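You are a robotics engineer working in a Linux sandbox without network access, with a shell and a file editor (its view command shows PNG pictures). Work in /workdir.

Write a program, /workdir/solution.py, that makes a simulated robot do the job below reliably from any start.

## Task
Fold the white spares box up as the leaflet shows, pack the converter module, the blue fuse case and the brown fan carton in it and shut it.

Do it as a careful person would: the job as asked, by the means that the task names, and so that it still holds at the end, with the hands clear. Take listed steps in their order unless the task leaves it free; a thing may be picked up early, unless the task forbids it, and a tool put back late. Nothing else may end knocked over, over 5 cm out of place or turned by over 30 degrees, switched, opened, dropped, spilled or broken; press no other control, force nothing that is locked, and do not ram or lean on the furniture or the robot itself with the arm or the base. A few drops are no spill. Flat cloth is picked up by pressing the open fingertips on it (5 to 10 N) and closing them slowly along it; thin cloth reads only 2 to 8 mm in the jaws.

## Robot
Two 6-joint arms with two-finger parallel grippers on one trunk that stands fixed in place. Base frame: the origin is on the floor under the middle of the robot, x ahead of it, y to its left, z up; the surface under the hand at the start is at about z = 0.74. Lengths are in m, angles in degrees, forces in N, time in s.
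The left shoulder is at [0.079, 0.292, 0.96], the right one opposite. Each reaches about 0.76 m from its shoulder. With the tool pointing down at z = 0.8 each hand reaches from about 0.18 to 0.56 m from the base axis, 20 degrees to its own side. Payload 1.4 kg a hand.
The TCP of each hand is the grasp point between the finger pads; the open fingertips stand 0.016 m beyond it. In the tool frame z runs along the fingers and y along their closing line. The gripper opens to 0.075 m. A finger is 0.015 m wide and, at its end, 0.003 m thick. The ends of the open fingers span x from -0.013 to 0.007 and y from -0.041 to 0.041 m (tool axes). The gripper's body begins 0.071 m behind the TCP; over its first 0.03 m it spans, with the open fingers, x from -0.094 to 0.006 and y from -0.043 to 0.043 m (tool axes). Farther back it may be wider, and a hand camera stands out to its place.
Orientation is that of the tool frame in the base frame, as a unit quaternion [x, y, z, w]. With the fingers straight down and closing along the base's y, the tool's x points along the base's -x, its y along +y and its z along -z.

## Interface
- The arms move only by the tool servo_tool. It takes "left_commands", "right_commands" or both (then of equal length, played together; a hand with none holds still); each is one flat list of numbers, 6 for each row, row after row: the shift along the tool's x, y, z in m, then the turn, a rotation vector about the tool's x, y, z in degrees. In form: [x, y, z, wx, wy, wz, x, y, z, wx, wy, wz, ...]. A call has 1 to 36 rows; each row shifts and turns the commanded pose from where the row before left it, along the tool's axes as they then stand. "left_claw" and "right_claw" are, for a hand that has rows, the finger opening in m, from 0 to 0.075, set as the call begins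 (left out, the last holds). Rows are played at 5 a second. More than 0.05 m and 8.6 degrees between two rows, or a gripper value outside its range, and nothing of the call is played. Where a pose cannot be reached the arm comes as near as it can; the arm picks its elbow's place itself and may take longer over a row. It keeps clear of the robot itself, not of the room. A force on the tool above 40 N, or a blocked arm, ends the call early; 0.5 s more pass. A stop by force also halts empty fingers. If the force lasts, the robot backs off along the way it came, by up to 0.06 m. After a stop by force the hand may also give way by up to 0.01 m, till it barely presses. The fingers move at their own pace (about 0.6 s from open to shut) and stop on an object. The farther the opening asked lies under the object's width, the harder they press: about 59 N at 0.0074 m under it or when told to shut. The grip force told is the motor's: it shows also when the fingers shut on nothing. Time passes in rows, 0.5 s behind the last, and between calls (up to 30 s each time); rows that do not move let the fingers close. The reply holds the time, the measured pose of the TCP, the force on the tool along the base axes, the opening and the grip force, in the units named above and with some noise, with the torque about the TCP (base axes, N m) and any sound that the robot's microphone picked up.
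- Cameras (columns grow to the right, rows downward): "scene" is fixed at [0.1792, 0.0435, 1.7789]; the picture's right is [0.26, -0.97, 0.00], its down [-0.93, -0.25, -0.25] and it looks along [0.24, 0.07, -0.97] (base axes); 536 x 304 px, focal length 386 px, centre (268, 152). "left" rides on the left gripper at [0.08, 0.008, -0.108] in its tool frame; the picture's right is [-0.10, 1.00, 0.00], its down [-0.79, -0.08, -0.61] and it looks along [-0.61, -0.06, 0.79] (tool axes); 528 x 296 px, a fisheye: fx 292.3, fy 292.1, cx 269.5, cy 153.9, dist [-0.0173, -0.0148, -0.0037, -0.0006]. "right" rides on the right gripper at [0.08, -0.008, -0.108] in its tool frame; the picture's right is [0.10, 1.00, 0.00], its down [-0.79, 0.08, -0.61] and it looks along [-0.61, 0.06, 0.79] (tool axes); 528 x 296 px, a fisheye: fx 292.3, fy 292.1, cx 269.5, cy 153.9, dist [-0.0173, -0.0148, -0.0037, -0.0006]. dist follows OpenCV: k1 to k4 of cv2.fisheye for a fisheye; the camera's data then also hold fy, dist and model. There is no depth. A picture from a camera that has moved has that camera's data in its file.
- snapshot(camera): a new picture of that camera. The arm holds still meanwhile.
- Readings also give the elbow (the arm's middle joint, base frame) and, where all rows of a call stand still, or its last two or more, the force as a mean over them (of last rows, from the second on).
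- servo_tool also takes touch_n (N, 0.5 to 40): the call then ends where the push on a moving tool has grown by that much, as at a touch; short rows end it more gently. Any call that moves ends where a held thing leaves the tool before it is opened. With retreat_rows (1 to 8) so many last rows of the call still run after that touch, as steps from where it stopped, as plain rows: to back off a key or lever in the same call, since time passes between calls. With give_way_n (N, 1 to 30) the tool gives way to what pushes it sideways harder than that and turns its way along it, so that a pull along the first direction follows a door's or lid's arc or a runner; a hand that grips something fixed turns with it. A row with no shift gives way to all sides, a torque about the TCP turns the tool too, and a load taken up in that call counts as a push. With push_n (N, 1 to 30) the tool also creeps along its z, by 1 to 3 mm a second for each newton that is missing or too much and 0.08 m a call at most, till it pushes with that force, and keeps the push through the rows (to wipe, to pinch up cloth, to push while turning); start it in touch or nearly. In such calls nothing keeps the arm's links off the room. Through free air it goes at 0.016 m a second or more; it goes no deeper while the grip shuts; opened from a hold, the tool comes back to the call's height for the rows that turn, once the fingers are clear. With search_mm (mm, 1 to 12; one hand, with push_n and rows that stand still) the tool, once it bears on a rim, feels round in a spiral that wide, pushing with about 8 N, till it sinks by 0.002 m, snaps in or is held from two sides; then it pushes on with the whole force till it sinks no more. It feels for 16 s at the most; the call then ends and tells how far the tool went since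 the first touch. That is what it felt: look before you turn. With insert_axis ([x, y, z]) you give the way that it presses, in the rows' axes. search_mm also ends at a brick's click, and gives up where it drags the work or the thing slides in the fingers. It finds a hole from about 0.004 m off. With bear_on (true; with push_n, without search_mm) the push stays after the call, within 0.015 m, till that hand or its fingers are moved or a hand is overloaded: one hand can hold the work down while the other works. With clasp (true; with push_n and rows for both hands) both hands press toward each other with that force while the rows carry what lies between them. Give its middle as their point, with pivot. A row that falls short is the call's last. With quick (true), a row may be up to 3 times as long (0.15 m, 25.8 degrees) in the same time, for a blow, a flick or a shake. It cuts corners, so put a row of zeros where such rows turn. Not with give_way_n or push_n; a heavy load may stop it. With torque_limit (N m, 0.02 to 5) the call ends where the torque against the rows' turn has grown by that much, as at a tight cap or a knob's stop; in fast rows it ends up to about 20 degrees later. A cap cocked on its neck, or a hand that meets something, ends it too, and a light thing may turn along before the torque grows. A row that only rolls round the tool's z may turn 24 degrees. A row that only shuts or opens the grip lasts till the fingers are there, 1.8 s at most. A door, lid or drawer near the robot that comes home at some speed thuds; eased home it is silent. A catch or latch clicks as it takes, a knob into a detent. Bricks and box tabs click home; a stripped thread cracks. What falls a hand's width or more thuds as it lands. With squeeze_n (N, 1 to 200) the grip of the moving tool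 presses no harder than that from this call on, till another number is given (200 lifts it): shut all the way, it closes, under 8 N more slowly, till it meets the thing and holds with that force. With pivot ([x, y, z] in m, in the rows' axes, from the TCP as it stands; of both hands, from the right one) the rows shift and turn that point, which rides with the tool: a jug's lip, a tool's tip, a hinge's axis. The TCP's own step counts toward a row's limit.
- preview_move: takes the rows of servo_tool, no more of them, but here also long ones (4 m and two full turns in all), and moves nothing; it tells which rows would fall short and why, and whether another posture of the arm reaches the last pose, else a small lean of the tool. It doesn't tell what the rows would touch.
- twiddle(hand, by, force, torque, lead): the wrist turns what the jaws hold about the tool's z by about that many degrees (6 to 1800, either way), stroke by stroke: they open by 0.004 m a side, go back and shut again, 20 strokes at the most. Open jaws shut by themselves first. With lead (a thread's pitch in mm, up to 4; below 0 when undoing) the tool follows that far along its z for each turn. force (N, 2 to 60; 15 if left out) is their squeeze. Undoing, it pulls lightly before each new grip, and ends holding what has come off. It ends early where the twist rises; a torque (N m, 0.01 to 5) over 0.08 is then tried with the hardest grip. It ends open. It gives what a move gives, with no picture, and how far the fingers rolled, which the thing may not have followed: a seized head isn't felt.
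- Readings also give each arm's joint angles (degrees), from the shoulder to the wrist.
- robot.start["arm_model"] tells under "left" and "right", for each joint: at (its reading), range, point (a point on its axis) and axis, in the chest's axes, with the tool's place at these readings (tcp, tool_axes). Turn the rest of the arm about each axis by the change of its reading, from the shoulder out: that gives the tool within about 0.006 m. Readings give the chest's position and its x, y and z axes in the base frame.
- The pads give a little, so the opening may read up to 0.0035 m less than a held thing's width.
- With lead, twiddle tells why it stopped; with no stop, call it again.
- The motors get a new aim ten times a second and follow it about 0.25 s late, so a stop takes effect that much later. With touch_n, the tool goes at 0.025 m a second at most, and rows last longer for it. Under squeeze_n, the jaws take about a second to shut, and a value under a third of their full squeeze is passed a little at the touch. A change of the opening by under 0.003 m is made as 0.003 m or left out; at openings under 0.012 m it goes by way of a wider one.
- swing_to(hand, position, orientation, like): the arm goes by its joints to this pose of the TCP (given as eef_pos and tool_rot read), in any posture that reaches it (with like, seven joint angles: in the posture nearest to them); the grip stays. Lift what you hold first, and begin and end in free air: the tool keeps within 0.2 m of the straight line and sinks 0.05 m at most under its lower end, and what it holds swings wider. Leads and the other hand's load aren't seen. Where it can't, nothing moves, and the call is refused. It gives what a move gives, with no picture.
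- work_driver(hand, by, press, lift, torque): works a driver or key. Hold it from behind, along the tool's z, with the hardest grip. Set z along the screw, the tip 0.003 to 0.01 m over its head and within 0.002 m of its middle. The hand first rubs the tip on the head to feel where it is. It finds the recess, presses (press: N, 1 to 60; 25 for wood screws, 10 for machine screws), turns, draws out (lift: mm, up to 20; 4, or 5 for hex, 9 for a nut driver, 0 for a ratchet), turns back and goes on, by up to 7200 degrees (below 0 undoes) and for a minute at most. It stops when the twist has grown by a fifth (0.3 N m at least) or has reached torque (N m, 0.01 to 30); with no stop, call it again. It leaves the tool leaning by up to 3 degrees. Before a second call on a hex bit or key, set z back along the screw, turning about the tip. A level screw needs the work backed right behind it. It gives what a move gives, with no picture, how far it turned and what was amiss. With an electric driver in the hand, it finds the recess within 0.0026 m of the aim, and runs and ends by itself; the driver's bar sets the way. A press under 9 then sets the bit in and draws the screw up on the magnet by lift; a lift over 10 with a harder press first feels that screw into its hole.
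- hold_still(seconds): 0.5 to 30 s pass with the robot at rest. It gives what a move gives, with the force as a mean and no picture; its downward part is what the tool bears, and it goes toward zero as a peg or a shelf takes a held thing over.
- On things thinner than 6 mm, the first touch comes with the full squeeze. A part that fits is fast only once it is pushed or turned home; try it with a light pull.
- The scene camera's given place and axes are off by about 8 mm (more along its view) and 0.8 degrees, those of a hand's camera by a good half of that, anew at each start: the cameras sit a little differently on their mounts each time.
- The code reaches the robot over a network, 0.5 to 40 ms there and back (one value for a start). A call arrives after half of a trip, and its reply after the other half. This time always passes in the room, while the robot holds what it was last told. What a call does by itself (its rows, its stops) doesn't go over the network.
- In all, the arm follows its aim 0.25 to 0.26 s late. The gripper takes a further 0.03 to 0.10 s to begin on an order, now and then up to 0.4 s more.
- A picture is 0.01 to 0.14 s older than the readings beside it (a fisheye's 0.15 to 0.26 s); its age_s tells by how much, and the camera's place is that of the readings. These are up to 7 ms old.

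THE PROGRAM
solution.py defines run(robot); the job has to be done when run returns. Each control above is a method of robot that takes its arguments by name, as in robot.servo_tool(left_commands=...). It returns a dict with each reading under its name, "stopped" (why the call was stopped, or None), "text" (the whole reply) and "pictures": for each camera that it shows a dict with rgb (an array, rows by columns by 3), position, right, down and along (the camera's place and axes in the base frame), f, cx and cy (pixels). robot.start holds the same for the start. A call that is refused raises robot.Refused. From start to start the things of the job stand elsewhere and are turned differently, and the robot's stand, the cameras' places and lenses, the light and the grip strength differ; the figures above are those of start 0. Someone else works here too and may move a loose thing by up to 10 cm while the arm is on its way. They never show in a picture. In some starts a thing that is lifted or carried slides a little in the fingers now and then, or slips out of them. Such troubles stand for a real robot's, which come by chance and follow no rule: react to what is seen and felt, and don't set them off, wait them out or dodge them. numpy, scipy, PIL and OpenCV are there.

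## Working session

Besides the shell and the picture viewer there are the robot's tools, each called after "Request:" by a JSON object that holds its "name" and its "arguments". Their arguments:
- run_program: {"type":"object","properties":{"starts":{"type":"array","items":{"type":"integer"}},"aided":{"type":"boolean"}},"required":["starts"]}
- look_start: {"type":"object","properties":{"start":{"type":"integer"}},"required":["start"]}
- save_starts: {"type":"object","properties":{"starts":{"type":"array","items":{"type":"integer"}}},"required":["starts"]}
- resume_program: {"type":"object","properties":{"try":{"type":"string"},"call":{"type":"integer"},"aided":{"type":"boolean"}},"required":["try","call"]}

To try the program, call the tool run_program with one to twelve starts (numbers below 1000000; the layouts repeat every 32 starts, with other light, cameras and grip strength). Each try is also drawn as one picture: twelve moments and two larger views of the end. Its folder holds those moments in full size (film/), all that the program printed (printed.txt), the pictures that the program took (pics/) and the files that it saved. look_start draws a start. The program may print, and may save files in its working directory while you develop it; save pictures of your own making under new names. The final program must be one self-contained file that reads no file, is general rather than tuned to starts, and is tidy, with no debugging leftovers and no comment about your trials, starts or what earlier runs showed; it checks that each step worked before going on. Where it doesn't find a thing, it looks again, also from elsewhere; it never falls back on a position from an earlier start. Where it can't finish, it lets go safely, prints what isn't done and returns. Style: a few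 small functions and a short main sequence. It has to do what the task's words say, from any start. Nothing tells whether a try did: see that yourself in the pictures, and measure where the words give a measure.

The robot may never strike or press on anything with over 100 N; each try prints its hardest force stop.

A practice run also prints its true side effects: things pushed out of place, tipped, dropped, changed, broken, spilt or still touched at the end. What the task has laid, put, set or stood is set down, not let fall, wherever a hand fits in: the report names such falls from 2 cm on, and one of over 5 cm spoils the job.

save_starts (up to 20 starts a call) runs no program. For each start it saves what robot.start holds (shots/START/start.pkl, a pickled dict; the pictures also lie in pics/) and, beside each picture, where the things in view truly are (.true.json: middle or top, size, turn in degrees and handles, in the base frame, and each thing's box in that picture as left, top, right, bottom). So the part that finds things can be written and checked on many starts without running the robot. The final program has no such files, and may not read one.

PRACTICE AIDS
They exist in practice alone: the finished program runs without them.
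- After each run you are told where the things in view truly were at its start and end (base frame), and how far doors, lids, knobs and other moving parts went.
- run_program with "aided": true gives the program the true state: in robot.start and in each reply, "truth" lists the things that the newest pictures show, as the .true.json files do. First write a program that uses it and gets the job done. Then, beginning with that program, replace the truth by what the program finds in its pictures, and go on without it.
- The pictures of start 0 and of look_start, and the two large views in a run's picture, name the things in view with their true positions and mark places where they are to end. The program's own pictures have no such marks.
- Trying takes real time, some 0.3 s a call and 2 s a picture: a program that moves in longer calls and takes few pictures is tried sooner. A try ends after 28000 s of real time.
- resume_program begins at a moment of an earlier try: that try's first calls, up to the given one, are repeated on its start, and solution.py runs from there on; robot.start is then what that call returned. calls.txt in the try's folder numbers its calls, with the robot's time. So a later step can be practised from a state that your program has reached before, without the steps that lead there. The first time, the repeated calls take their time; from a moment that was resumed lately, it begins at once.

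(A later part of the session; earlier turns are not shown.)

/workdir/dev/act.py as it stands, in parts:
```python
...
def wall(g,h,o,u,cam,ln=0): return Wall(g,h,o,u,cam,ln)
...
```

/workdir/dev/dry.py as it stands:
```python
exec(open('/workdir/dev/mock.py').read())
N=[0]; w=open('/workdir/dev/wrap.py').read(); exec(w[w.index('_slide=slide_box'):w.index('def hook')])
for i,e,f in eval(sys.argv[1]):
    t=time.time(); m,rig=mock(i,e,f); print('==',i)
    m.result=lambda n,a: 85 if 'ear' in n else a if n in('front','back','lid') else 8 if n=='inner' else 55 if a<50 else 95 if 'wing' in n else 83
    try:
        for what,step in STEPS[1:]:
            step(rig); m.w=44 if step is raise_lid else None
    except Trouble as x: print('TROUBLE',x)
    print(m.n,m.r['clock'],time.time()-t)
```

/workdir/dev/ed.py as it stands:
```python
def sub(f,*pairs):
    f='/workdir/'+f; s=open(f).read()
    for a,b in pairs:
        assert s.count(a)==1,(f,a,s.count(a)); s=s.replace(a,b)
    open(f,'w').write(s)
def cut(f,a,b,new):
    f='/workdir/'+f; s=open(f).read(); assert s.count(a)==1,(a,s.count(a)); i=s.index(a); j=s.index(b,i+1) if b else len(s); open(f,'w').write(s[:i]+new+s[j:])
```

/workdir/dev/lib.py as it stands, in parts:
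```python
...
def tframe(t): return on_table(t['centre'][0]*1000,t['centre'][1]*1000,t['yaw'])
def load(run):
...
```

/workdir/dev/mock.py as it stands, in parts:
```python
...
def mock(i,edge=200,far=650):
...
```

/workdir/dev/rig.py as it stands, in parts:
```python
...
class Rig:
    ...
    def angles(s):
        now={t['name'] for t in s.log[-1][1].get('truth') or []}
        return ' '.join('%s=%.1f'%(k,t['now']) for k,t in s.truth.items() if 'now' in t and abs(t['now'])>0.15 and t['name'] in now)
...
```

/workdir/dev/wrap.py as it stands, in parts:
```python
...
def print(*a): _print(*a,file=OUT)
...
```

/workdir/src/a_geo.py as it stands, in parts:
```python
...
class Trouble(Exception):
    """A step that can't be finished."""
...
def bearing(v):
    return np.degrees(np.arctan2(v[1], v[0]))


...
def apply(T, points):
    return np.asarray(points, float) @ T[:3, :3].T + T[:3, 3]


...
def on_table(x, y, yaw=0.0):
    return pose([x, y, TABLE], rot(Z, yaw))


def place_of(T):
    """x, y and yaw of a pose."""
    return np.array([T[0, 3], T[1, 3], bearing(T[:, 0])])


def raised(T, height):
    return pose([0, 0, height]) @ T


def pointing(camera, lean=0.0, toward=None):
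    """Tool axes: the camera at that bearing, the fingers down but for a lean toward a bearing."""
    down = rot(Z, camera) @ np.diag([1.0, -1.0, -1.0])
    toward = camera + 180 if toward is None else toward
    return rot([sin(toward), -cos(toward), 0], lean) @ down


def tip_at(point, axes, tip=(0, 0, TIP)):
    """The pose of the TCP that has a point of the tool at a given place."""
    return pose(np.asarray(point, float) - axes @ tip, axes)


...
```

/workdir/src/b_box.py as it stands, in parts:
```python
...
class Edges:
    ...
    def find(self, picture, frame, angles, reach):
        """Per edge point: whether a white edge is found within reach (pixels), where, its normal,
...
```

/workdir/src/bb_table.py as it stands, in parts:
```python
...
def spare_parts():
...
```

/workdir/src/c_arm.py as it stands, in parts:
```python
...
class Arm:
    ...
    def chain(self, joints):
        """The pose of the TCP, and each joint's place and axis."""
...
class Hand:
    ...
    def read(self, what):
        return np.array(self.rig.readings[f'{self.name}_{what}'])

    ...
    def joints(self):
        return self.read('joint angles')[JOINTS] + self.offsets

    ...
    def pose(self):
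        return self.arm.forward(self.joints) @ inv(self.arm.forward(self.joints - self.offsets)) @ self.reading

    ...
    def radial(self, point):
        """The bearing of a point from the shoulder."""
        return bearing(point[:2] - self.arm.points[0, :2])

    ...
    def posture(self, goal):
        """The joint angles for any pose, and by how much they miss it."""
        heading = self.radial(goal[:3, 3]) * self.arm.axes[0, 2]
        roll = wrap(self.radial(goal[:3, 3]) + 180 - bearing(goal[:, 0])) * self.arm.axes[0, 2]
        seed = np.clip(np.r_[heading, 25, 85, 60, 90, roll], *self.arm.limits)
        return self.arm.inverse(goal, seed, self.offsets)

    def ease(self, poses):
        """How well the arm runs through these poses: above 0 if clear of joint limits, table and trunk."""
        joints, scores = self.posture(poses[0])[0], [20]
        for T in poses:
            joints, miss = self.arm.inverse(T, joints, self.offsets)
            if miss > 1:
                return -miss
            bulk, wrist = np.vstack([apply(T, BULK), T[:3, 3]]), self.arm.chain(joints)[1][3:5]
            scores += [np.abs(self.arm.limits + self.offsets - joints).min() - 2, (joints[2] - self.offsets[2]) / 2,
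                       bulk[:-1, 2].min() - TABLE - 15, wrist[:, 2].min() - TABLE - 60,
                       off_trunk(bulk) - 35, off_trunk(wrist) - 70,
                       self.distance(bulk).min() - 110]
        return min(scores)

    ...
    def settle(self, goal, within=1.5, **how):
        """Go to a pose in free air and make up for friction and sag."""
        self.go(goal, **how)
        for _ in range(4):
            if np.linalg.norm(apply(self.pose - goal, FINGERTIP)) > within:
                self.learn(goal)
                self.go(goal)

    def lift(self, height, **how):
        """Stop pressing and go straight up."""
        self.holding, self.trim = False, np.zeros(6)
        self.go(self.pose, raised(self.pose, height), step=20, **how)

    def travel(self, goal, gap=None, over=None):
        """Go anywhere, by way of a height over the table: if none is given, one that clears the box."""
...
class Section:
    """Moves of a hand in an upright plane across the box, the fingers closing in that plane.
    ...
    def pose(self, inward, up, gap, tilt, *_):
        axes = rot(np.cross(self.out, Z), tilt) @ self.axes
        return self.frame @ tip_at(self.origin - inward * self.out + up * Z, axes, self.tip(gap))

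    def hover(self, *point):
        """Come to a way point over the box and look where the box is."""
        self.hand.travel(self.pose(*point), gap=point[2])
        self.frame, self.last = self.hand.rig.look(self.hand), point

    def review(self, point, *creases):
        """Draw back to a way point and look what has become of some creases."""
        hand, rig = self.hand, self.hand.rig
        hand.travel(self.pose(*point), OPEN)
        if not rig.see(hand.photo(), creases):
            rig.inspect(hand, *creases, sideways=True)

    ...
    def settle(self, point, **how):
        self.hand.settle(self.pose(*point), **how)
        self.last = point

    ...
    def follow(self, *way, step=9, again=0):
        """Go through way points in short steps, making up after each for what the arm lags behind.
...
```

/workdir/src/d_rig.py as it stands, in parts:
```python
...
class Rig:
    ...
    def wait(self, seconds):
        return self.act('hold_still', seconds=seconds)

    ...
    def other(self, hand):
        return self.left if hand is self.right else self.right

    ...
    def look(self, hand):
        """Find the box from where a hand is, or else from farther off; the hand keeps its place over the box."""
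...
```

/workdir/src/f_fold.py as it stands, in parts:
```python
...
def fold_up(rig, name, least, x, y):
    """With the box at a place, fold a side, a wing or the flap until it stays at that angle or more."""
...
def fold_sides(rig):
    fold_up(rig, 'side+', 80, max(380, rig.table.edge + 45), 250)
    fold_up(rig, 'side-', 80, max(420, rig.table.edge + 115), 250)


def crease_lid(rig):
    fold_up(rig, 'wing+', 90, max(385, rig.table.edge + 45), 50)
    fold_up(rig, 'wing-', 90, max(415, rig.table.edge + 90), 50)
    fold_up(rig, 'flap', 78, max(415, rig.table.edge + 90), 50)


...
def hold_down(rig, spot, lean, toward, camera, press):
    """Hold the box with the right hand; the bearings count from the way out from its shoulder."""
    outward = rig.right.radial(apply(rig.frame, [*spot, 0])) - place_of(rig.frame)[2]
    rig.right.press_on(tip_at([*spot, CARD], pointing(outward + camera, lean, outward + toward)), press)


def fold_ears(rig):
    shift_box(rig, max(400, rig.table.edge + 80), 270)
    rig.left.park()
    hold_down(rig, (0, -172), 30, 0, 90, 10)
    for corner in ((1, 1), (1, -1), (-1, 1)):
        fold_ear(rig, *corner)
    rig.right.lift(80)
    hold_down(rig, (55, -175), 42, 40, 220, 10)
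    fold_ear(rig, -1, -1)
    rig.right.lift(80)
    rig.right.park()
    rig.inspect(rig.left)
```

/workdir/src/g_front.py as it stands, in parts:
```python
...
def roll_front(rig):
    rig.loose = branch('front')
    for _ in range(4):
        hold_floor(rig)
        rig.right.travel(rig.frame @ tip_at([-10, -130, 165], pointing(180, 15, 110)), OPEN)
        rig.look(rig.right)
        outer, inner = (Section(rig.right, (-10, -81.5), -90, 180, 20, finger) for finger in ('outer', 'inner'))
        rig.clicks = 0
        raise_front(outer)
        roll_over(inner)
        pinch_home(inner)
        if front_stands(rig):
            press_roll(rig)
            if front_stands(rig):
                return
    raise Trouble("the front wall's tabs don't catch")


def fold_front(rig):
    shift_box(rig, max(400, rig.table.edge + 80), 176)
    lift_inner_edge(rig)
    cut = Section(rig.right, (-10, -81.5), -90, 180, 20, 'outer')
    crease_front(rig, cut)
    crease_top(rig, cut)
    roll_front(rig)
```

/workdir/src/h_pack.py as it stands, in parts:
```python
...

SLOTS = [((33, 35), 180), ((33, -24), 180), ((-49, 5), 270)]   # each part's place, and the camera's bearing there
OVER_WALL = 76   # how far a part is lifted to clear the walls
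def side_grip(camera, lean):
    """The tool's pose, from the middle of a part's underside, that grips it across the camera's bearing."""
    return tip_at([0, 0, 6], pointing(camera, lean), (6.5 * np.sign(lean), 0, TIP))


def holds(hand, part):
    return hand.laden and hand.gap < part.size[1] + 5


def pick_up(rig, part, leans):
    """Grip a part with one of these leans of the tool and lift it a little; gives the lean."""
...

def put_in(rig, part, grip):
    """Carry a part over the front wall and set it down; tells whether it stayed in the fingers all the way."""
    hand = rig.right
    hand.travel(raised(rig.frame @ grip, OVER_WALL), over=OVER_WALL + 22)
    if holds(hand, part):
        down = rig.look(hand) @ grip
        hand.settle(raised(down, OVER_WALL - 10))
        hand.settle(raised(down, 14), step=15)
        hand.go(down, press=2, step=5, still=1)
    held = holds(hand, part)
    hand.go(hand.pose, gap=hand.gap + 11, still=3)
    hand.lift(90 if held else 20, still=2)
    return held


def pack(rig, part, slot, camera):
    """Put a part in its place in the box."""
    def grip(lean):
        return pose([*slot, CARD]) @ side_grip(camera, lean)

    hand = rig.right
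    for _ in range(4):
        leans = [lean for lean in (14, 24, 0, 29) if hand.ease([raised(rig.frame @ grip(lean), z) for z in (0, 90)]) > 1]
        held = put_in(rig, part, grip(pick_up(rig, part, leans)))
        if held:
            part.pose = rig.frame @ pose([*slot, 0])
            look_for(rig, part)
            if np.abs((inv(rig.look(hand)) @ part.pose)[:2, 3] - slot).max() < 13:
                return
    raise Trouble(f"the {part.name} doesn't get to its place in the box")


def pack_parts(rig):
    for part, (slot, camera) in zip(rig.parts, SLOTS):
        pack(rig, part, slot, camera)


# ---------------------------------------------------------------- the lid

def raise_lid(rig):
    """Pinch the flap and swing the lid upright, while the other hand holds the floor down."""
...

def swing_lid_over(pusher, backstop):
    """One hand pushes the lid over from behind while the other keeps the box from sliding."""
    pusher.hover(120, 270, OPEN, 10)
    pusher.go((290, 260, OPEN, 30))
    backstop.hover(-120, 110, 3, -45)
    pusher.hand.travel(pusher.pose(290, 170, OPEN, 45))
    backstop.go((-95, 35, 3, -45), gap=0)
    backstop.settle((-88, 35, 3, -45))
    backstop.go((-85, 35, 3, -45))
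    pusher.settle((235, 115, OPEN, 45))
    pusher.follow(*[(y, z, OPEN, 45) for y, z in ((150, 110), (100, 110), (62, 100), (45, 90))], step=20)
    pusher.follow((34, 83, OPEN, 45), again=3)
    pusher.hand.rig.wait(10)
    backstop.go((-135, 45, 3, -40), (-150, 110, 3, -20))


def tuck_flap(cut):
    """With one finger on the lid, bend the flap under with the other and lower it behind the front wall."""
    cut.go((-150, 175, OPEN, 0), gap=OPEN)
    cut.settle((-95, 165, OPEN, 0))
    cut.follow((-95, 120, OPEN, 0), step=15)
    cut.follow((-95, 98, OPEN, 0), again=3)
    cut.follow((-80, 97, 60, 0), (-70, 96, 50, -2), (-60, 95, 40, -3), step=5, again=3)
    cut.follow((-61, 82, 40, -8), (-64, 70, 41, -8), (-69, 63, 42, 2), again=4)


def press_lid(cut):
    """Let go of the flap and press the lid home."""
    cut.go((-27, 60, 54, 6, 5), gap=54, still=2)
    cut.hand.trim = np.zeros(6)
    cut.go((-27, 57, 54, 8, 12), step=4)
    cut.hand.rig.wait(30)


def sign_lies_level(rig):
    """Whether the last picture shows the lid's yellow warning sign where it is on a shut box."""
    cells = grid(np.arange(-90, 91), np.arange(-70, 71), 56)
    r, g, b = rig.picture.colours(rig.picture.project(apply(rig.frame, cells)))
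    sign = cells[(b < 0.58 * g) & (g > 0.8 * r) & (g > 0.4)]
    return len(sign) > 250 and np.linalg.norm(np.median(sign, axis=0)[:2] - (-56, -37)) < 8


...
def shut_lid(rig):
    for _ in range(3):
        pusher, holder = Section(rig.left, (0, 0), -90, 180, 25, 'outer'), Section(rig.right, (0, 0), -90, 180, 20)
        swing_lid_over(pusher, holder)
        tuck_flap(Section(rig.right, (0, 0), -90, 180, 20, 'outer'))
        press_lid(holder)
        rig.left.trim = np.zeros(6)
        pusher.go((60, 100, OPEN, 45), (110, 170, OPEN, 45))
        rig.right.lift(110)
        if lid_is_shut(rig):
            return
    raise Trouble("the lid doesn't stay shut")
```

```bash
cd /workdir; cat dev/mock.py | head -40; cat > /tmp/t1.py <<'E'
exec(open('/workdir/dev/mock.py').read())
m,rig=mock(0,250,750); h=rig.right
for bx,by in((415,50),(435,50),(435,35)):
  for slot,cam in(((33,35),180),((-36,35),180),((-36,-24),180),((47,-10),180),((47,-10),270),((47,-10),225)):
    o=[]
    for lean in(0,14,24,29):
        T=on_table(bx,by)@pose([*slot,3])@side_grip(cam,lean)
        o.append('%d:%s'%(lean,[int(h.posture(raised(T,z))[0][2]) if h.posture(raised(T,z))[1]<1 else -1 for z in(0,76)])+'e%d'%h.ease([raised(T,z) for z in(0,90)]))
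    print(bx,by,slot,cam,*o)
E
python3 /tmp/t1.py
```

```text
"""kinematic stand-in for the robot: catches errors and reach problems before a real try"""
exec(open('/workdir/dev/lib.py').read())
class Mock:
    class Refused(Exception): pass
    def __init__(s,i=0):
        s.start=pickle.load(open('/workdir/shots/%d/start.pkl'%i,'rb')); s.r={k:v for k,v in s.start.items() if k!='pictures'}; s.rig=None; s.n=0; s.w=None
    def servo_tool(s,**k):
        s.n+=1; r=dict(s.r); r['stopped']=None
        for h in s.rig.hands:
            rows=k.get(h.name+'_commands')
            if rows is None: continue
            T=h.reading; q=h.joints-h.offsets; r['clock']+=len(rows)/30+.7
            for w in np.reshape(rows,(-1,6)):
                assert np.linalg.norm(w[:3])<.0501 and np.linalg.norm(w[3:])<8.6
                T=T@from_vector(w*[1e3,1e3,1e3,1,1,1]); q,miss=h.arm.inverse(T,q,np.zeros(6))
                if miss>4: print('  mock: out of reach',h.name,np.round(T[:3,3]),np.round(q),round(miss),[f.name for f in __import__('traceback').extract_stack()[-7:-3]]); break
            a=np.array(r[h.name+'_joint angles'],float); a[JOINTS]=q; r[h.name+'_joint angles']=a
            r[h.name+'_eef_pos']=T[:3,3]/1000; r[h.name+'_tool_rot']=Rotation.from_matrix(T[:3,:3]).as_quat()
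            if h.name+'_claw' in k: r[h.name+'_finger_gap']=k[h.name+'_claw'] or (s.w or 0)/1000; r[h.name+'_grasp_force']=0 if k[h.name+'_claw'] else 20
        s.r=r; return r
    def hold_still(s,seconds): s.r['clock']+=seconds; s.r['stopped']=None; return s.r
    def snapshot(s,camera): return dict(pictures=s.start['pictures'])
def mock(i,edge=200,far=650):
    m=Mock(i); rig=m.rig=Rig(m); T=shot_truth(i); rig.frame=tframe(T['box'])
    for p in rig.parts: p.pose=tframe(T[p.name])
    rig.table=Table.__new__(Table); c=grid(Table.XS,Table.YS,0); rig.table.__dict__.update(edge=edge,far=far,inland=np.minimum(c[...,0]-edge,c[...,1]+270))
    def see(picture,creases=(),tilt=1):
        for n,a,b in creases: rig.angles[n]=m.result(n,rig.angles[n])
        return True
    m.result=lambda n,a: 85 if 'ear' in n else 55 if a<50 else 95 if 'wing' in n else 83
    globals()['sign_lies_level']=lambda rig: True
    globals()['front_stands']=lambda rig: not rig.angles.update({name: LOCKED for name in NAMES if name.startswith(('front', 'top', 'inner', 'side'))})
    rig.see=see; Part.find=lambda s,*a: True
    for h in rig.hands: h.park()
    return m,rig
415 50 (33, 35) 180 0:[-1, -1]e-28 14:[-1, -1]e-2 24:[51, 41]e19 29:[61, 53]e20
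415 50 (-36, 35) 180 0:[30, -1]e-7 14:[60, 51]e20 24:[74, 67]e20 29:[79, 74]e20
415 50 (-36, -24) 180 0:[62, 55]e13 14:[81, 74]e20 24:[92, 86]e20 29:[97, 92]e20
415 50 (47, -10) 180 0:[-1, -1]e-16 14:[43, 28]e7 24:[65, 58]e20 29:[73, 67]e20
415 50 (47, -10) 270 0:[-1, -1]e-13 14:[42, 25]e3 24:[61, 53]e20 29:[68, 61]e20
415 50 (47, -10) 225 0:[-1, -1]e-23 14:[45, 32]e13 24:[72, 65]e20 29:[81, 76]e20
435 50 (33, 35) 180 0:[-1, -1]e-37 14:[-1, -1]e-11 24:[41, 25]e6 29:[53, 44]e20
435 50 (-36, 35) 180 0:[-1, -1]e-5 14:[52, 42]e15 24:[68, 61]e20 29:[75, 69]e20
435 50 (-36, -24) 180 0:[53, 44]e8 14:[75, 68]e20 24:[88, 82]e20 29:[93, 88]e20
435 50 (47, -10) 180 0:[-1, -1]e-27 14:[24, -1]e-9 24:[57, 48]e20 29:[66, 60]e20
435 50 (47, -10) 270 0:[-1, -1]e-23 14:[17, -1]e-10 24:[51, 41]e18 29:[59, 52]e20
435 50 (47, -10) 225 0:[-1, -1]e-32 14:[29, -1]e-7 24:[64, 57]e20 29:[75, 69]e20
435 35 (33, 35) 180 0:[-1, -1]e-31 14:[-1, -1]e-4 24:[50, 39]e17 29:[60, 52]e20
435 35 (-36, 35) 180 0:[23, -1]e-9 14:[59, 50]e20 24:[74, 67]e20 29:[80, 74]e20
435 35 (-36, -24) 180 0:[59, 51]e11 14:[79, 73]e20 24:[92, 86]e20 29:[97, 92]e20
435 35 (47, -10) 180 0:[-1, -1]e-21 14:[38, 13]e-3 24:[63, 55]e20 29:[71, 65]e20
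435 35 (47, -10) 270 0:[-1, -1]e-16 14:[35, -1]e-4 24:[56, 48]e20 29:[64, 56]e20
435 35 (47, -10) 225 0:[-1, -1]e-26 14:[40, 20]e-1 24:[69, 62]e20 29:[78, 73]e20
```

```bash
cd /workdir; cat > /tmp/t2.py <<'E'
exec(open('/workdir/dev/lib.py').read())
L=load('099_start0')
P={p.name:p for p in spare_parts()}
ims=[]
for p in L['pics']:
    if 1018<p['n']<1150:
        by=[l['by'] for l in L['log'] if l['n']==p['n']][0]
        o=[]
        for k,t in p['truth'].items():
            if k in P and t['centre'][2]<.76:
                q=P[k]; q.pose=None; c=1000*np.array(t['centre']); ok=q.find(p['pic'],c,20)
                o.append('%s%s'%(k[:4],np.round(place_of(q.pose)[:2]-c[:2]) if ok else '-'))
        e=''
        if 'fit' in p and 'box' in p['truth']: e='box'+str(np.round(place_of(p['fit'][0])-place_of(tframe(p['truth']['box']))))+str(p['ok'])
        print(p['n'],[b for b in by if b not in('photo','call','<genexpr>')][-2:],e,*o)
E
python3 /tmp/t2.py
```

```text
1019 ['pack', 'look'] box[-16.  -2.  -1.]True conv[-12.  -2.] blue- brow-
1021 ['look_for', 'found']  conv[-19.  -7.] blue- brow-
1023 ['pack', 'pick_up']  conv[-18.  -4.] blue- brow[-20.  -4.]
1030 ['put_in', 'look'] box[-18.  -1.  -1.]True blue- brow-
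1041 ['look_for', 'found']  conv[-25. -13.] blue- brow-
1042 ['pack', 'look'] box[-17.  -5.  -1.]True conv[-15.  -4.] blue- brow-
1044 ['look_for', 'found']  conv[-16.  -4.] blue- brow-
1046 ['pack', 'pick_up']  conv[-18.  -3.] blue- brow[-20.  -4.]
1053 ['put_in', 'look'] box[-17.  -4.  -1.]True blue- brow-
1062 ['look_for', 'found']  conv[-17.  -6.] blue- brow-
1063 ['pack', 'look'] box[-18.  -5.  -1.]True conv[-15.  -4.] blue- brow-
1065 ['look_for', 'found']  conv[-21.  -9.] blue[-24.  -8.] brow[-24.  -9.]
1067 ['pack', 'pick_up']  conv- blue[-23.  -8.] brow[-23.  -7.]
1074 ['put_in', 'look'] box[-17.  -6.  -1.]True conv[-17.  -5.] brow-
1086 ['look_for', 'found']  conv[-31. -17.] blue[-31. -14.] brow-
1087 ['pack', 'look'] box[-13.  -2.  -1.]True conv[-10.   2.] blue[-10.   0.] brow-
1089 ['look_for', 'found']  conv[-15.  -4.] blue[-15.  -5.] brow-
1091 ['pack', 'pick_up']  conv[-18.  -4.] blue[-17.  -5.] brow[-20.  -4.]
1100 ['put_in', 'look'] box[-18.  -5.  -1.]True conv[-15.  -4.] brow-
1110 ['look_for', 'found']  conv[-30. -16.] blue[-30. -14.] brow-
1111 ['pack', 'look'] box[-17.  -6.  -1.]True conv[-15.  -3.] blue[-16.  -3.] brow-
1113 ['look_for', 'found']  conv[-15.  -3.] blue[-15.  -3.] brow-
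1115 ['pack', 'pick_up']  conv[-17.  -3.] blue[-17.  -4.] brow[-19.  -4.]
1122 ['put_in', 'look'] box[-16.  -6.  -1.]True conv[-16.  -5.] brow-
1134 ['look_for', 'found']  conv[-39. -27.] blue[-39. -23.] brow-
1136 ['look_for', 'found']  conv[-18.  -4.] blue[-18.  -4.] brow-
1137 ['pack', 'look'] box[-19.  -5.  -1.]True conv[-17.  -3.] blue[-17.  -3.] brow-
1139 ['look_for', 'found']  conv- blue- brow[-21.  -7.]
1141 ['pack', 'pick_up']  conv- blue- brow[-21.  -5.]
1149 ['put_in', 'look'] box[-19.  -2.  -1.]True conv[-16.  -1.] blue-
```

```bash
cd /workdir; grep -h "other arm" runs/09*/out.txt | cut -c1-330 | head -12; grep -c "other arm" runs/09*/out.txt; grep -h "^table" runs/09*/out.txt | sort | uniq | head -30
```

```text
451 STOP left hand out of reach, approached as far as the arm canrow 1 (row 1: the arm would meet the other arm ['fold_ear:1288', 'go:638', 'play:633']
526 STOP left hand out of reach, approached as far as the arm canrow 4 (row 4: the arm would meet the other arm ['fold_ear:1288', 'go:638', 'play:633']
541 STOP left hand out of reach, approached as far as the arm canrow 3 (row 3: the arm would meet the other arm ['fold_ear:1316', 'go:638', 'play:633']
544 STOP left hand out of reach, approached as far as the arm canrow 1 (row 1: the arm would meet the other arm ['fold_ear:1318', 'go:638', 'play:633']
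545 STOP left hand out of reach, approached as far as the arm canrow 1 (row 1: the arm would meet the other arm ['fold_ear:1319', 'go:638', 'play:633']
546 STOP left hand out of reach, approached as far as the arm canrow 1 (row 1: the arm would meet the other arm ['fold_ear:1320', 'go:638', 'play:633']
555 STOP left hand out of reach, approached as far as the arm canrow 2 (row 2: the arm would meet the other arm ['fold_ear:1316', 'go:638', 'play:633']
557 STOP left hand out of reach, approached as far as the arm canrow 1 (row 1: the arm would meet the other arm ['fold_ear:1318', 'go:638', 'play:633']
558 STOP left hand out of reach, approached as far as the arm canrow 1 (row 1: the arm would meet the other arm ['fold_ear:1319', 'go:638', 'play:633']
559 STOP left hand out of reach, approached as far as the arm canrow 1 (row 1: the arm would meet the other arm ['fold_ear:1320', 'go:638', 'play:633']
568 STOP left hand out of reach, approached as far as the arm canrow 3 (row 3: the arm would meet the other arm ['fold_ear:1316', 'go:638', 'play:633']
570 STOP left hand out of reach, approached as far as the arm canrow 1 (row 1: the arm would meet the other arm ['fold_ear:1318', 'go:638', 'play:633']
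runs/090_start18/out.txt:0
runs/091_start18/out.txt:0
runs/092_start18/out.txt:0
runs/093_start18/out.txt:0
runs/094_start0/out.txt:1
runs/094_start22/out.txt:1
runs/094_start28/out.txt:0
runs/094_start6/out.txt:0
runs/094_start7/out.txt:0
runs/095_start28/out.txt:0
runs/096_start28/out.txt:0
runs/097_start28/out.txt:0
runs/098_start28/out.txt:0
runs/099_start0/out.txt:0
runs/099_start12/out.txt:0
runs/099_start22/out.txt:17
runs/099_start28/out.txt:0
runs/099_start6/out.txt:1
runs/099_start7/out.txt:0
table 165.0 550.0
table 165.0 555.0
table 175.0 580.0
table 215.0 600.0
table 275.0 675.0
table 275.0 710.0
table 325.0 735.0
```

```bash
cd /workdir; cat > /tmp/t3.py <<'E'
exec(open('/workdir/dev/mock.py').read())
m,rig=mock(0,250,750)
def body(h,q):
    T,P,A=h.arm.chain(q)
    segs=[np.linspace(P[i],P[i+1],8) for i in range(1,5)]+[np.linspace(P[5],T[:3,3],8)]
    return T,P,np.vstack(segs)
for run in('099_start22','099_start6','099_start0','099_start12','099_start28','099_start7','094_start0','094_start22'):
    L=pickle.load(open('runs/%s/log.pkl'%run,'rb'))['log']; best=None; o=[]
    for l in L:
        if 'fold_ear' in l['by'] and 'clock' in l['r'] and abs(l['poses'][1][0,3]-l['frame'][0,3]-40)<30:
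            ql,qr=(np.array(l['r'][n+'_joint angles'])[JOINTS] for n in('left','right'))
            Tl,Pl,Sl=body(rig.left,ql); Tr,Pr,Sr=body(rig.right,qr)
            D=np.linalg.norm(Sl[:,None]-Sr[None],axis=2); i,j=np.unravel_index(D.argmin(),D.shape)
            Bl,Br=apply(Tl,BULK),apply(Tr,BULK)
            d2=np.linalg.norm(Bl[:,None]-Sr[None],axis=2); d3=np.linalg.norm(Bl[:,None]-Br[None],axis=2)
            bad=any('reach' in k for k in l['r'])
            rec=(round(D.min()),int(i),int(j),round(d2.min()),np.unravel_index(d2.argmin(),d2.shape),round(d3.min()),l['n'],round(bearing(Tl[:,0])),round(Tl[2,3]))
            if bad: o.append(rec)
            elif best is None or rec[3]<best[3]: best=rec
    print(run,'ok',best); [print('    bad',r) for r in o[:3]]
print(np.round(Pr),np.round(Pl))
E
python3 /tmp/t3.py | sed 's/np.int64//g'
```

```text
099_start22 ok (108, 23, 15, 82, ((2), (33)), 58, 569, 104, 792)
    bad (108, 23, 15, 84, ((2), (33)), 60, 541, 101, 792)
    bad (108, 23, 17, 80, ((2), (33)), 54, 544, 104, 792)
    bad (109, 23, 17, 80, ((2), (33)), 52, 545, 105, 792)
099_start6 ok (122, 39, 39, 88, ((15), (23)), 48, 451, -84, 789)
099_start0 ok (139, 39, 39, 85, ((0), (35)), 24, 400, 173, 794)
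099_start12 ok (132, 23, 15, 106, ((2), (33)), 75, 506, 90, 793)
099_start28 ok (121, 23, 15, 100, ((3), (31)), 68, 476, 96, 792)
099_start7 ok (139, 23, 14, 111, ((3), (15)), 80, 516, 91, 844)
094_start0 ok (123, 23, 26, 69, ((0), (34)), 37, 465, 148, 794)
    bad (110, 23, 15, 96, ((3), (31)), 60, 451, 89, 792)
094_start22 ok (121, 23, 21, 70, ((0), (33)), 28, 537, 151, 797)
    bad (109, 23, 17, 79, ((2), (33)), 51, 526, 103, 793)
[[  60. -300.  919.]
 [  76. -288.  960.]
 [ 251. -152. 1104.]
 [ 419.  -20.  970.]
 [ 476.   24.  928.]
 [ 453.   27.  881.]] [[  60.  300.  919.]
 [  78.  292.  960.]
 [ 151.  263. 1212.]
 [ 358.  180. 1094.]
 [ 399.  163. 1023.]
 [ 366.  179.  985.]]
```

```bash
cd /workdir; cat > /tmp/t4.py <<'E'
exec(open('/workdir/dev/mock.py').read())
m,rig=mock(0,250,750)
def body(h,T):
    q,miss=h.posture(T); T,P,A=h.arm.chain(q)
    return np.vstack([np.linspace(P[i],P[i+1],6) for i in range(1,5)]+[np.linspace(P[5],T[:3,3],6)]),apply(T,BULK),q
def at(F,sx,sy,angle,up=33):
    along=np.array([-sx*sin(angle),sy*cos(angle),0]); side=pose([101.5*sx,0,CARD/2],rot(sx*Y,6*min(1,angle/69)))
    return F@side@tip_at(np.array([0,78.2*sy,up])+44*along,pointing(bearing(sx*along)))
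boxes=[on_table(x,y,w) for x,y,w in((395,260,7),(400,280,-5),(435,260,7),(440,285,-5),(440,285,7))]
def hull(B): return np.vstack([np.linspace(a,b,4) for a,b in itertools.combinations(B,2)])
def score(spot,lean,toward,cam,corners):
    out=[]
    for F,Ls in zip(boxes,LS[corners]):
        o=rig.right.radial(apply(F,[*spot,0]))-place_of(F)[2]; T=F@tip_at([*spot,CARD],pointing(o+cam,lean,o+toward))
        S,B,q=body(rig.right,T); e=rig.right.ease([T,raised(T,85)]); H=hull(B)[::5]
        out.append([min(np.linalg.norm(s[:,None]-S[None],axis=2).min() for s,b in Ls),min(np.linalg.norm(b[:,None]-np.vstack([S,H])[None],axis=2).min() for s,b in Ls),e,q[2]])
    return np.round(np.min(out,axis=0))
A=((-1,-1),); Bc=((1,1),(1,-1),(-1,1))
LS={c:[[ (lambda r:(r[0],hull(r[1])[::5]))(body(rig.left,at(F,*k,a,u))) for k in c for a,u in((0,33),(20,33),(45,33),(70,33),(90,33),(115,33),(142,33),(0,85),(88,95))] for F in boxes] for c in(A,Bc)}
print('now',score((55,-175),42,40,220,A),'first',score((0,-172),30,0,90,Bc))
R=[]
for spot in((55,-175),(80,-182)):
  for lean in(42,52):
    for toward in(20,40,55):
      for cam in(90,180+toward,270):
        R.append((score(spot,lean,toward,cam,A),spot,lean,toward,cam))
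for r in sorted([r for r in R if r[0][2]>0],key=lambda r:-r[0][0])[:14]: print(r)
E
python3 /tmp/t4.py
```

```text
now [103.   6.   3.  47.] first [110.  29.  20.  81.]
(array([152.,   6.,   4.,  64.]), (80, -182), 42, 20, 90)
(array([142.,   7.,   4.,  72.]), (55, -175), 42, 20, 90)
(array([109.,   8.,   6.,  44.]), (55, -175), 42, 55, 270)
(array([103.,   6.,   3.,  47.]), (55, -175), 42, 40, 220)
(array([102.,  13.,  14.,  58.]), (80, -182), 42, 40, 270)
(array([94., 11.,  8., 85.]), (80, -182), 52, 20, 270)
(array([93., 28.,  3., 54.]), (80, -182), 42, 20, 200)
(array([89.,  7., 14., 67.]), (55, -175), 42, 40, 270)
(array([85., 12.,  8., 91.]), (55, -175), 52, 20, 270)
(array([78.,  3.,  3., 63.]), (55, -175), 42, 20, 200)
(array([71.,  5., 20., 73.]), (80, -182), 42, 20, 270)
(array([62., 12., 20., 80.]), (55, -175), 42, 20, 270)
```

```bash
cd /workdir; sed -i '/^print(.now/,$d' /tmp/t4.py; cat >> /tmp/t4.py <<'E'
def detail(spot,lean,toward,cam,corners,k=0):
    F,Ls=boxes[k],LS[corners][k]
    o=rig.right.radial(apply(F,[*spot,0]))-place_of(F)[2]; T=F@tip_at([*spot,CARD],pointing(o+cam,lean,o+toward))
    S,B,q=body(rig.right,T); H=hull(B)[::5]
    print(spot,lean,toward,cam,'q',np.round(q),'skel',[int(np.linalg.norm(s[:,None]-S[None],axis=2).min()) for s,b in Ls],'bulk-arm',[int(np.linalg.norm(b[:,None]-S[None],axis=2).min()) for s,b in Ls],'bulk-bulk',[int(np.linalg.norm(b[:,None]-H[None],axis=2).min()) for s,b in Ls],'low',int(B[:,2].min()-TABLE))
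for k in(0,3):
  detail((55,-175),42,40,220,A,k); detail((80,-182),42,20,90,A,k);detail((80,-182),35,20,90,A,k); detail((80,-182),35,0,90,A,k); detail((80,-182),35,40,90,A,k); detail((80,-182),35,40,130,A,k); detail((0,-172),30,0,90,Bc,k)
E
python3 /tmp/t4.py
```

```text
(55, -175) 42 40 220 q [ 37.  59.  75.  15.  61. -38.] skel [115, 106, 113, 139, 162, 177, 197, 115, 179] bulk-arm [101, 69, 78, 76, 107, 159, 178, 92, 125] bulk-bulk [69, 36, 8, 15, 33, 82, 107, 76, 64] low 18
(80, -182) 42 20 90 q [32. 60. 86. -3. 70. 87.] skel [157, 155, 169, 174, 181, 196, 215, 165, 207] bulk-arm [132, 113, 122, 124, 144, 184, 207, 129, 186] bulk-bulk [18, 11, 12, 9, 49, 76, 95, 52, 77] low 18
(80, -182) 35 20 90 q [33. 60. 78. 10. 74. 85.] skel [149, 143, 155, 174, 181, 195, 215, 152, 206] bulk-arm [132, 109, 118, 118, 140, 182, 206, 123, 174] bulk-bulk [31, 13, 6, 6, 34, 68, 89, 53, 60] low 32
(80, -182) 35 0 90 q [36. 56. 85.  4. 87. 86.] skel [117, 112, 124, 152, 178, 192, 212, 127, 196] bulk-arm [105, 86, 95, 99, 128, 178, 196, 92, 141] bulk-bulk [24, 17, 7, 6, 21, 48, 66, 51, 68] low 49
(80, -182) 35 40 90 q [30. 68. 62. 26. 63. 84.] skel [170, 165, 175, 177, 183, 198, 218, 171, 209] bulk-arm [153, 127, 131, 131, 146, 184, 209, 145, 190] bulk-bulk [46, 11, 9, 15, 40, 92, 109, 54, 60] low 20
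(80, -182) 35 40 130 q [31. 73. 49. 34. 64. 45.] skel [163, 156, 167, 177, 183, 198, 218, 160, 209] bulk-arm [157, 126, 126, 127, 142, 184, 209, 140, 180] bulk-bulk [28, 14, 16, 41, 82, 103, 117, 45, 112] low 49
(0, -172) 30 0 90 q [42. 48. 98.  4. 87. 85.] skel [313, 310, 299, 282, 266, 250, 239, 329, 285, 125, 115, 110, 116, 126, 143, 162, 145, 157, 315, 309, 296, 279, 264, 247, 233, 325, 282] bulk-arm [239, 237, 247, 263, 248, 220, 189, 266, 283, 91, 61, 67, 96, 128, 143, 152, 93, 139, 247, 251, 267, 259, 244, 195, 169, 273, 281] bulk-bulk [204, 209, 222, 223, 188, 149, 142, 214, 218, 50, 45, 35, 45, 70, 99, 112, 85, 109, 144, 139, 148, 164, 154, 130, 68, 162, 171] low 56
(55, -175) 42 40 220 q [ 38.  62.  68.  18.  61. -38.] skel [140, 128, 130, 152, 163, 179, 199, 144, 184] bulk-arm [113, 80, 88, 84, 111, 164, 183, 114, 129] bulk-bulk [72, 32, 17, 12, 42, 88, 111, 80, 71] low 18
(80, -182) 42 20 90 q [32. 61. 82. -1. 71. 87.] skel [191, 182, 174, 176, 183, 198, 218, 203, 209] bulk-arm [149, 125, 131, 131, 147, 185, 209, 158, 192] bulk-bulk [24, 6, 8, 17, 66, 91, 108, 50, 92] low 18
(80, -182) 35 20 90 q [33. 63. 74. 12. 74. 86.] skel [180, 172, 174, 176, 182, 197, 217, 189, 208] bulk-arm [148, 121, 126, 126, 143, 183, 208, 150, 182] bulk-bulk [25, 9, 8, 8, 51, 81, 102, 54, 74] low 32
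(80, -182) 35 0 90 q [37. 58. 81.  6. 87. 86.] skel [149, 140, 146, 171, 179, 194, 214, 161, 203] bulk-arm [125, 101, 110, 109, 133, 181, 202, 119, 150] bulk-bulk [24, 11, 3, 20, 38, 61, 78, 45, 75] low 49
(80, -182) 35 40 90 q [30. 71. 56. 29. 63. 84.] skel [196, 185, 177, 178, 185, 200, 219, 207, 211] bulk-arm [165, 135, 133, 137, 148, 185, 210, 173, 193] bulk-bulk [46, 11, 20, 22, 52, 101, 126, 62, 72] low 20
(80, -182) 35 40 130 q [31. 77. 40. 39. 64. 45.] skel [193, 185, 177, 178, 185, 200, 219, 196, 211] bulk-arm [166, 133, 129, 132, 144, 185, 210, 166, 183] bulk-bulk [38, 30, 29, 54, 96, 125, 139, 56, 120] low 49
(0, -172) 30 0 90 q [43. 52. 90.  8. 87. 85.] skel [314, 310, 300, 282, 267, 251, 239, 329, 283, 124, 114, 110, 116, 126, 143, 162, 143, 155, 317, 311, 297, 280, 265, 248, 235, 327, 283] bulk-arm [239, 237, 247, 264, 249, 222, 189, 266, 280, 75, 50, 59, 98, 127, 142, 146, 77, 133, 248, 253, 268, 260, 245, 196, 172, 276, 283] bulk-bulk [213, 211, 223, 237, 211, 167, 144, 224, 234, 32, 34, 36, 47, 79, 101, 98, 76, 112, 167, 160, 166, 186, 176, 147, 91, 184, 192] low 56
```

```bash
cd /workdir; sed -i '/^for k in(0,3)/,$d' /tmp/t4.py; cat >> /tmp/t4.py <<'E'
for C,spots,leans,tws,cams in((A,((85,-183),),(35,42,48),(20,30,40),(110,130,150,170)),(Bc,((-40,-180),(-75,-180)),(30,38),(0,20,35),(90,130))):
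  R=[(score(s,l,t,c,C),s,l,t,c) for s in spots for l in leans for t in tws for c in cams]
  for r in sorted([r for r in R if r[0][2]>0],key=lambda r:-min(r[0][0]-110,2*r[0][1],3*r[0][2]))[:7]: print(r)
E
python3 /tmp/t4.py
```

```text
(array([149.,  31.,  14.,  62.]), (85, -183), 48, 20, 130)
(array([165.,  19.,  14.,  50.]), (85, -183), 48, 30, 130)
(array([139.,  20.,  20.,  51.]), (85, -183), 42, 20, 130)
(array([155.,  52.,   9.,  48.]), (85, -183), 48, 30, 150)
(array([159.,  13.,  14.,  66.]), (85, -183), 48, 20, 110)
(array([156.,  12.,  15.,  36.]), (85, -183), 42, 30, 130)
(array([146.,  38.,   7.,  31.]), (85, -183), 42, 30, 150)
(array([168.,  62.,  13.,  90.]), (-75, -180), 30, 35, 90)
(array([144.,  51.,  20.,  89.]), (-40, -180), 30, 20, 90)
(array([145.,  66.,  11.,  97.]), (-40, -180), 38, 20, 90)
(array([142.,  51.,  18.,  81.]), (-40, -180), 30, 35, 90)
(array([141.,  21.,  20.,  80.]), (-40, -180), 38, 35, 130)
(array([138.,  18.,  20.,  71.]), (-40, -180), 30, 35, 130)
(array([161.,  25.,   9.,  82.]), (-75, -180), 30, 35, 130)
```

```bash
cd /workdir; cat dev/ed.py; python3 - <<'E'
import sys; sys.path.insert(0,'/workdir/dev')
from ed import *
sub('src/c_arm.py',("(joints[2] - self.offsets[2]) / 2,","(joints[2] - self.offsets[2] - 14) / 1.8,"))
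sub('src/f_fold.py',("hold_down(rig, (0, -172), 30, 0, 90, 10)","hold_down(rig, (-50, -178), 30, 25, 90, 10)"),
 ("hold_down(rig, (55, -175), 42, 40, 220, 10)","hold_down(rig, (80, -178), 47, 25, 140, 10)"),
 ("fold_up(rig, 'side-', 80, max(420, rig.table.edge + 115), 250)","fold_up(rig, 'side-', 80, max(420, rig.table.edge + 125), 250)"),
 ("fold_up(rig, 'wing-', 90, max(415, rig.table.edge + 90), 50)","fold_up(rig, 'wing-', 90, max(415, rig.table.edge + 130), 50)"))
s=open('dev/mock.py').read()
s=s.replace("            a=np.array(r[h.name+'_joint angles'],float)","""            fn=[f.name for f in __import__('traceback').extract_stack() if f.filename=='ALL' and f.name not in('go','play','act','call','settle','follow','travel','swing','hover','view','inspect','look','found','press_on','lift','stroke')][-1]
            o=s.rig.other(h); sk=lambda hh,qq:(lambda T,P,A:np.vstack([np.linspace(P[i],P[i+1],6) for i in range(1,5)]+[np.linspace(P[5],T[:3,3],6)])[:-4])(*hh.arm.chain(qq))
            d=np.linalg.norm(sk(h,q)[:,None]-sk(o,o.joints)[None],axis=2).min(); k_=(fn,h.name[0]); s.low[k_]=np.minimum(s.low.get(k_,[999,999]),[q[2],d])
            a=np.array(r[h.name+'_joint angles'],float)""").replace("s.w=None\n","s.w=None; s.low={}\n",1)
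open('dev/mock.py','w').write(s)
s=open('dev/dry.py').read()
s+="    print(' '.join('%s.%s:J%d/d%d'%(*k,*v) for k,v in m.low.items() if v[0]<45 or v[1]<135))\n"
open('dev/dry.py','w').write(s)
E
python3 dev/dry.py '[(18,265,750),(7,325,735),(3,350,760)]' | grep -v "slide\|carry\|turn"
```

```text
def sub(f,*pairs):
    f='/workdir/'+f; s=open(f).read()
    for a,b in pairs:
        assert s.count(a)==1,(f,a,s.count(a)); s=s.replace(a,b)
    open(f,'w').write(s)
def cut(f,a,b,new):
    f='/workdir/'+f; s=open(f).read(); assert s.count(a)==1,(a,s.count(a)); i=s.index(a); j=s.index(b,i+1) if b else len(s); open(f,'w').write(s[:i]+new+s[j:])
== 18
500 1296.0000000000018 6.957852840423584
== 7
530 1348.8000000000018 7.4333860874176025
== 3
517 1319.500000000002 6.905305624008179
```

```bash
cd /workdir; python3 dev/dry.py '[(18,265,750),(7,325,735),(3,350,760)]' | grep -v "^0 "
```

```text
== 18
500 1296.0000000000018 6.713541269302368
drag.r:J43/d547 pinch_home.r:J52/d134 press_roll.l:J74/d8 carry_box.l:J67/d4 raise_lid.l:J74/d129 put_in.r:J40/d379
== 7
530 1348.8000000000018 7.3161115646362305
roll_front.r:J33/d250 press_roll.l:J68/d6 carry_box.l:J51/d4 raise_lid.l:J74/d129 put_in.r:J40/d379
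== 3
517 1319.500000000002 6.9595887660980225
turn_box.l:J42/d619 fold_ear.l:J29/d175 roll_front.r:J20/d255 pinch_home.r:J37/d139 press_roll.l:J58/d6 carry_box.l:J70/d3 put_in.r:J25/d398
```

```bash
cd /workdir; python3 - <<'E'
import sys; sys.path.insert(0,'/workdir/dev')
from ed import *
sub('src/f_fold.py',("(-50, -178), 30, 25, 90","(-35, -178), 30, 25, 90"),("max(400, rig.table.edge + 80), 270","max(400, rig.table.edge + 72), 270"))
sub('src/g_front.py',("max(400, rig.table.edge + 80), 176","max(400, rig.table.edge + 72), 176"),("tip_at([-10, -130, 165], pointing(180, 15, 110))","tip_at([-75, -130, 165], pointing(180, 15, 110))"))
sub('src/h_pack.py',("SLOTS = [((33, 35), 180), ((33, -24), 180), ((-49, 5), 270)]   # each part's place, and the camera's bearing there",
 "SLOTS = [(-35, 35), (-35, -24), (48, -8)]   # each part's place in the box"))
cut('src/h_pack.py','def put_in','# ---------------------------------------------------------------- the lid','''def put_in(rig, part, grip):
    """Carry a part over the front wall and set it down; one that is lost on the way is left where it is."""
    hand = rig.right
    hand.travel(raised(rig.frame @ grip, OVER_WALL), over=OVER_WALL + 22)
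    if holds(hand, part):
        down = rig.look(hand) @ grip
        hand.settle(raised(down, OVER_WALL - 10))
        hand.settle(raised(down, 14), step=15)
        hand.go(down, press=2, step=5, still=1)
    hand.go(hand.pose, gap=hand.gap + 11, still=3)
    hand.lift(20)
    hand.travel(rig.frame @ tip_at([-50, 0, 130], pointing(180, 8)))
    hand.go(hand.pose, gap=OPEN, still=3)


def lies_at(rig, part, slot):
    """Whether one picture shows both the box and, at its place in it, the part."""
    place = apply(rig.look(rig.right), [*slot, 0])
    return part.find(rig.picture, place, 110) and np.abs((inv(rig.frame) @ part.pose)[:2, 3] - slot).max() < 12


def pack(rig, part, slot):
    """Put a part in its place in the box."""
    def grip(lean):
        return pose([*slot, CARD]) @ side_grip(180, lean)

    for _ in range(4):
        ease = {lean: rig.right.ease([raised(rig.frame @ grip(lean), z) for z in (0, 90)]) for lean in (14, 24, 29, 0)}
        leans = [lean for lean in ease if ease[lean] > max(ease.values()) - 4]
        put_in(rig, part, grip(pick_up(rig, part, leans)))
        if lies_at(rig, part, slot):
            return
    raise Trouble(f"the {part.name} doesn't get to its place in the box")


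def pack_parts(rig):
    for part, slot in zip(rig.parts, SLOTS):
        pack(rig, part, slot)


''')
cut('src/h_pack.py','def swing_lid_over','def sign_lies_level','''def swing_lid_over(pusher, backstop):
    """One hand gets under the lid and pushes it over while the other keeps the box from sliding."""
    pusher.hover(120, 270, OPEN, 10)
    pusher.go((310, 260, OPEN, 30))
    backstop.hover(-150, 175, OPEN, 0)
    backstop.go((-130, 110, 3, -45), (-95, 35, 3, -45), gap=0)
    backstop.settle((-88, 35, 3, -45))
    backstop.go((-85, 35, 3, -45))
    pusher.hand.travel(pusher.pose(310, 110, OPEN, 45))
    pusher.settle((295, 85, OPEN, 45), within=3)
    pusher.follow(*[(y, z, OPEN, 45) for y, z in ((180, 85), (120, 105), (100, 108), (62, 100), (45, 90))], step=20)
    pusher.follow((35, 85, OPEN, 45), again=2)
    pusher.hand.holding = pusher.hand.rig.wait(10)
    pusher.hand.rig.angles.update(back=LOCKED, lid=58.0)
    backstop.go((-135, 45, 3, -40), (-150, 110, 3, -20))


def tuck_flap(cut):
    """With one finger on the lid, bend the flap under with the other and lower it behind the front wall."""
    rig = cut.hand.rig
    cut.review((-150, 175, OPEN, 0), ('lid', 35, 80))
    cut.frame = rig.frame
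    cut.settle((-95, 165, OPEN, 0))
    cut.follow((-95, 120, OPEN, 0), step=15)
    cut.follow((-95, 98, OPEN, 0), again=3)
    cut.follow((-80, 97, 60, 0), (-70, 96, 50, -2), (-60, 95, 40, -3), step=5, again=3)
    cut.follow((-61, 82, 40, -8), (-65, 70, 41, -8), again=2)


def press_lid(cut):
    """Let go of the flap and press the lid home."""
    cut.go((-26, 72, 54, 0, 2), gap=54, still=2)
    cut.hand.trim = np.zeros(6)
    cut.go((-27, 60, 54, 6, 6), (-27, 57, 54, 8, 12), step=4)
    cut.hand.rig.wait(30)


''')
sub('src/h_pack.py',('''        swing_lid_over(pusher, holder)
        tuck_flap(Section(rig.right, (0, 0), -90, 180, 20, 'outer'))
        press_lid(holder)
        rig.left.trim = np.zeros(6)
''','''        swing_lid_over(pusher, holder)
        tuck_flap(Section(rig.right, (0, 0), -90, 180, 20, 'outer'))
        press_lid(Section(rig.right, (0, 0), -90, 180, 20))
        rig.left.holding, rig.left.trim = False, np.zeros(6)
'''))
E
sed -n '/^def shut_lid/,$p' src/h_pack.py; python3 dev/dry.py '[(18,265,750),(7,325,735),(3,350,760)]' | grep -v "^0 "
```

```text
def shut_lid(rig):
    for _ in range(3):
        pusher, holder = Section(rig.left, (0, 0), -90, 180, 25, 'outer'), Section(rig.right, (0, 0), -90, 180, 20)
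        swing_lid_over(pusher, holder)
        tuck_flap(Section(rig.right, (0, 0), -90, 180, 20, 'outer'))
        press_lid(Section(rig.right, (0, 0), -90, 180, 20))
        rig.left.holding, rig.left.trim = False, np.zeros(6)
        pusher.go((60, 100, OPEN, 45), (110, 170, OPEN, 45))
        rig.right.lift(110)
        if lid_is_shut(rig):
            return
    raise Trouble("the lid doesn't stay shut")
== 18
TROUBLE the converter module doesn't get to its place in the box
464 1224.9999999999982 6.509292125701904
drag.r:J43/d547 pinch_home.r:J52/d134 press_roll.l:J74/d8 carry_box.l:J67/d4 raise_lid.l:J74/d129
== 7
TROUBLE the converter module doesn't get to its place in the box
494 1261.5999999999979 6.806934595108032
press_roll.l:J69/d6 carry_box.l:J51/d4 raise_lid.l:J74/d129
== 3
TROUBLE the converter module doesn't get to its place in the box
481 1228.4999999999984 6.11745548248291
turn_box.l:J42/d619 fold_ear.l:J33/d175 pinch_home.r:J42/d139 press_roll.l:J61/d6 carry_box.l:J70/d3
```

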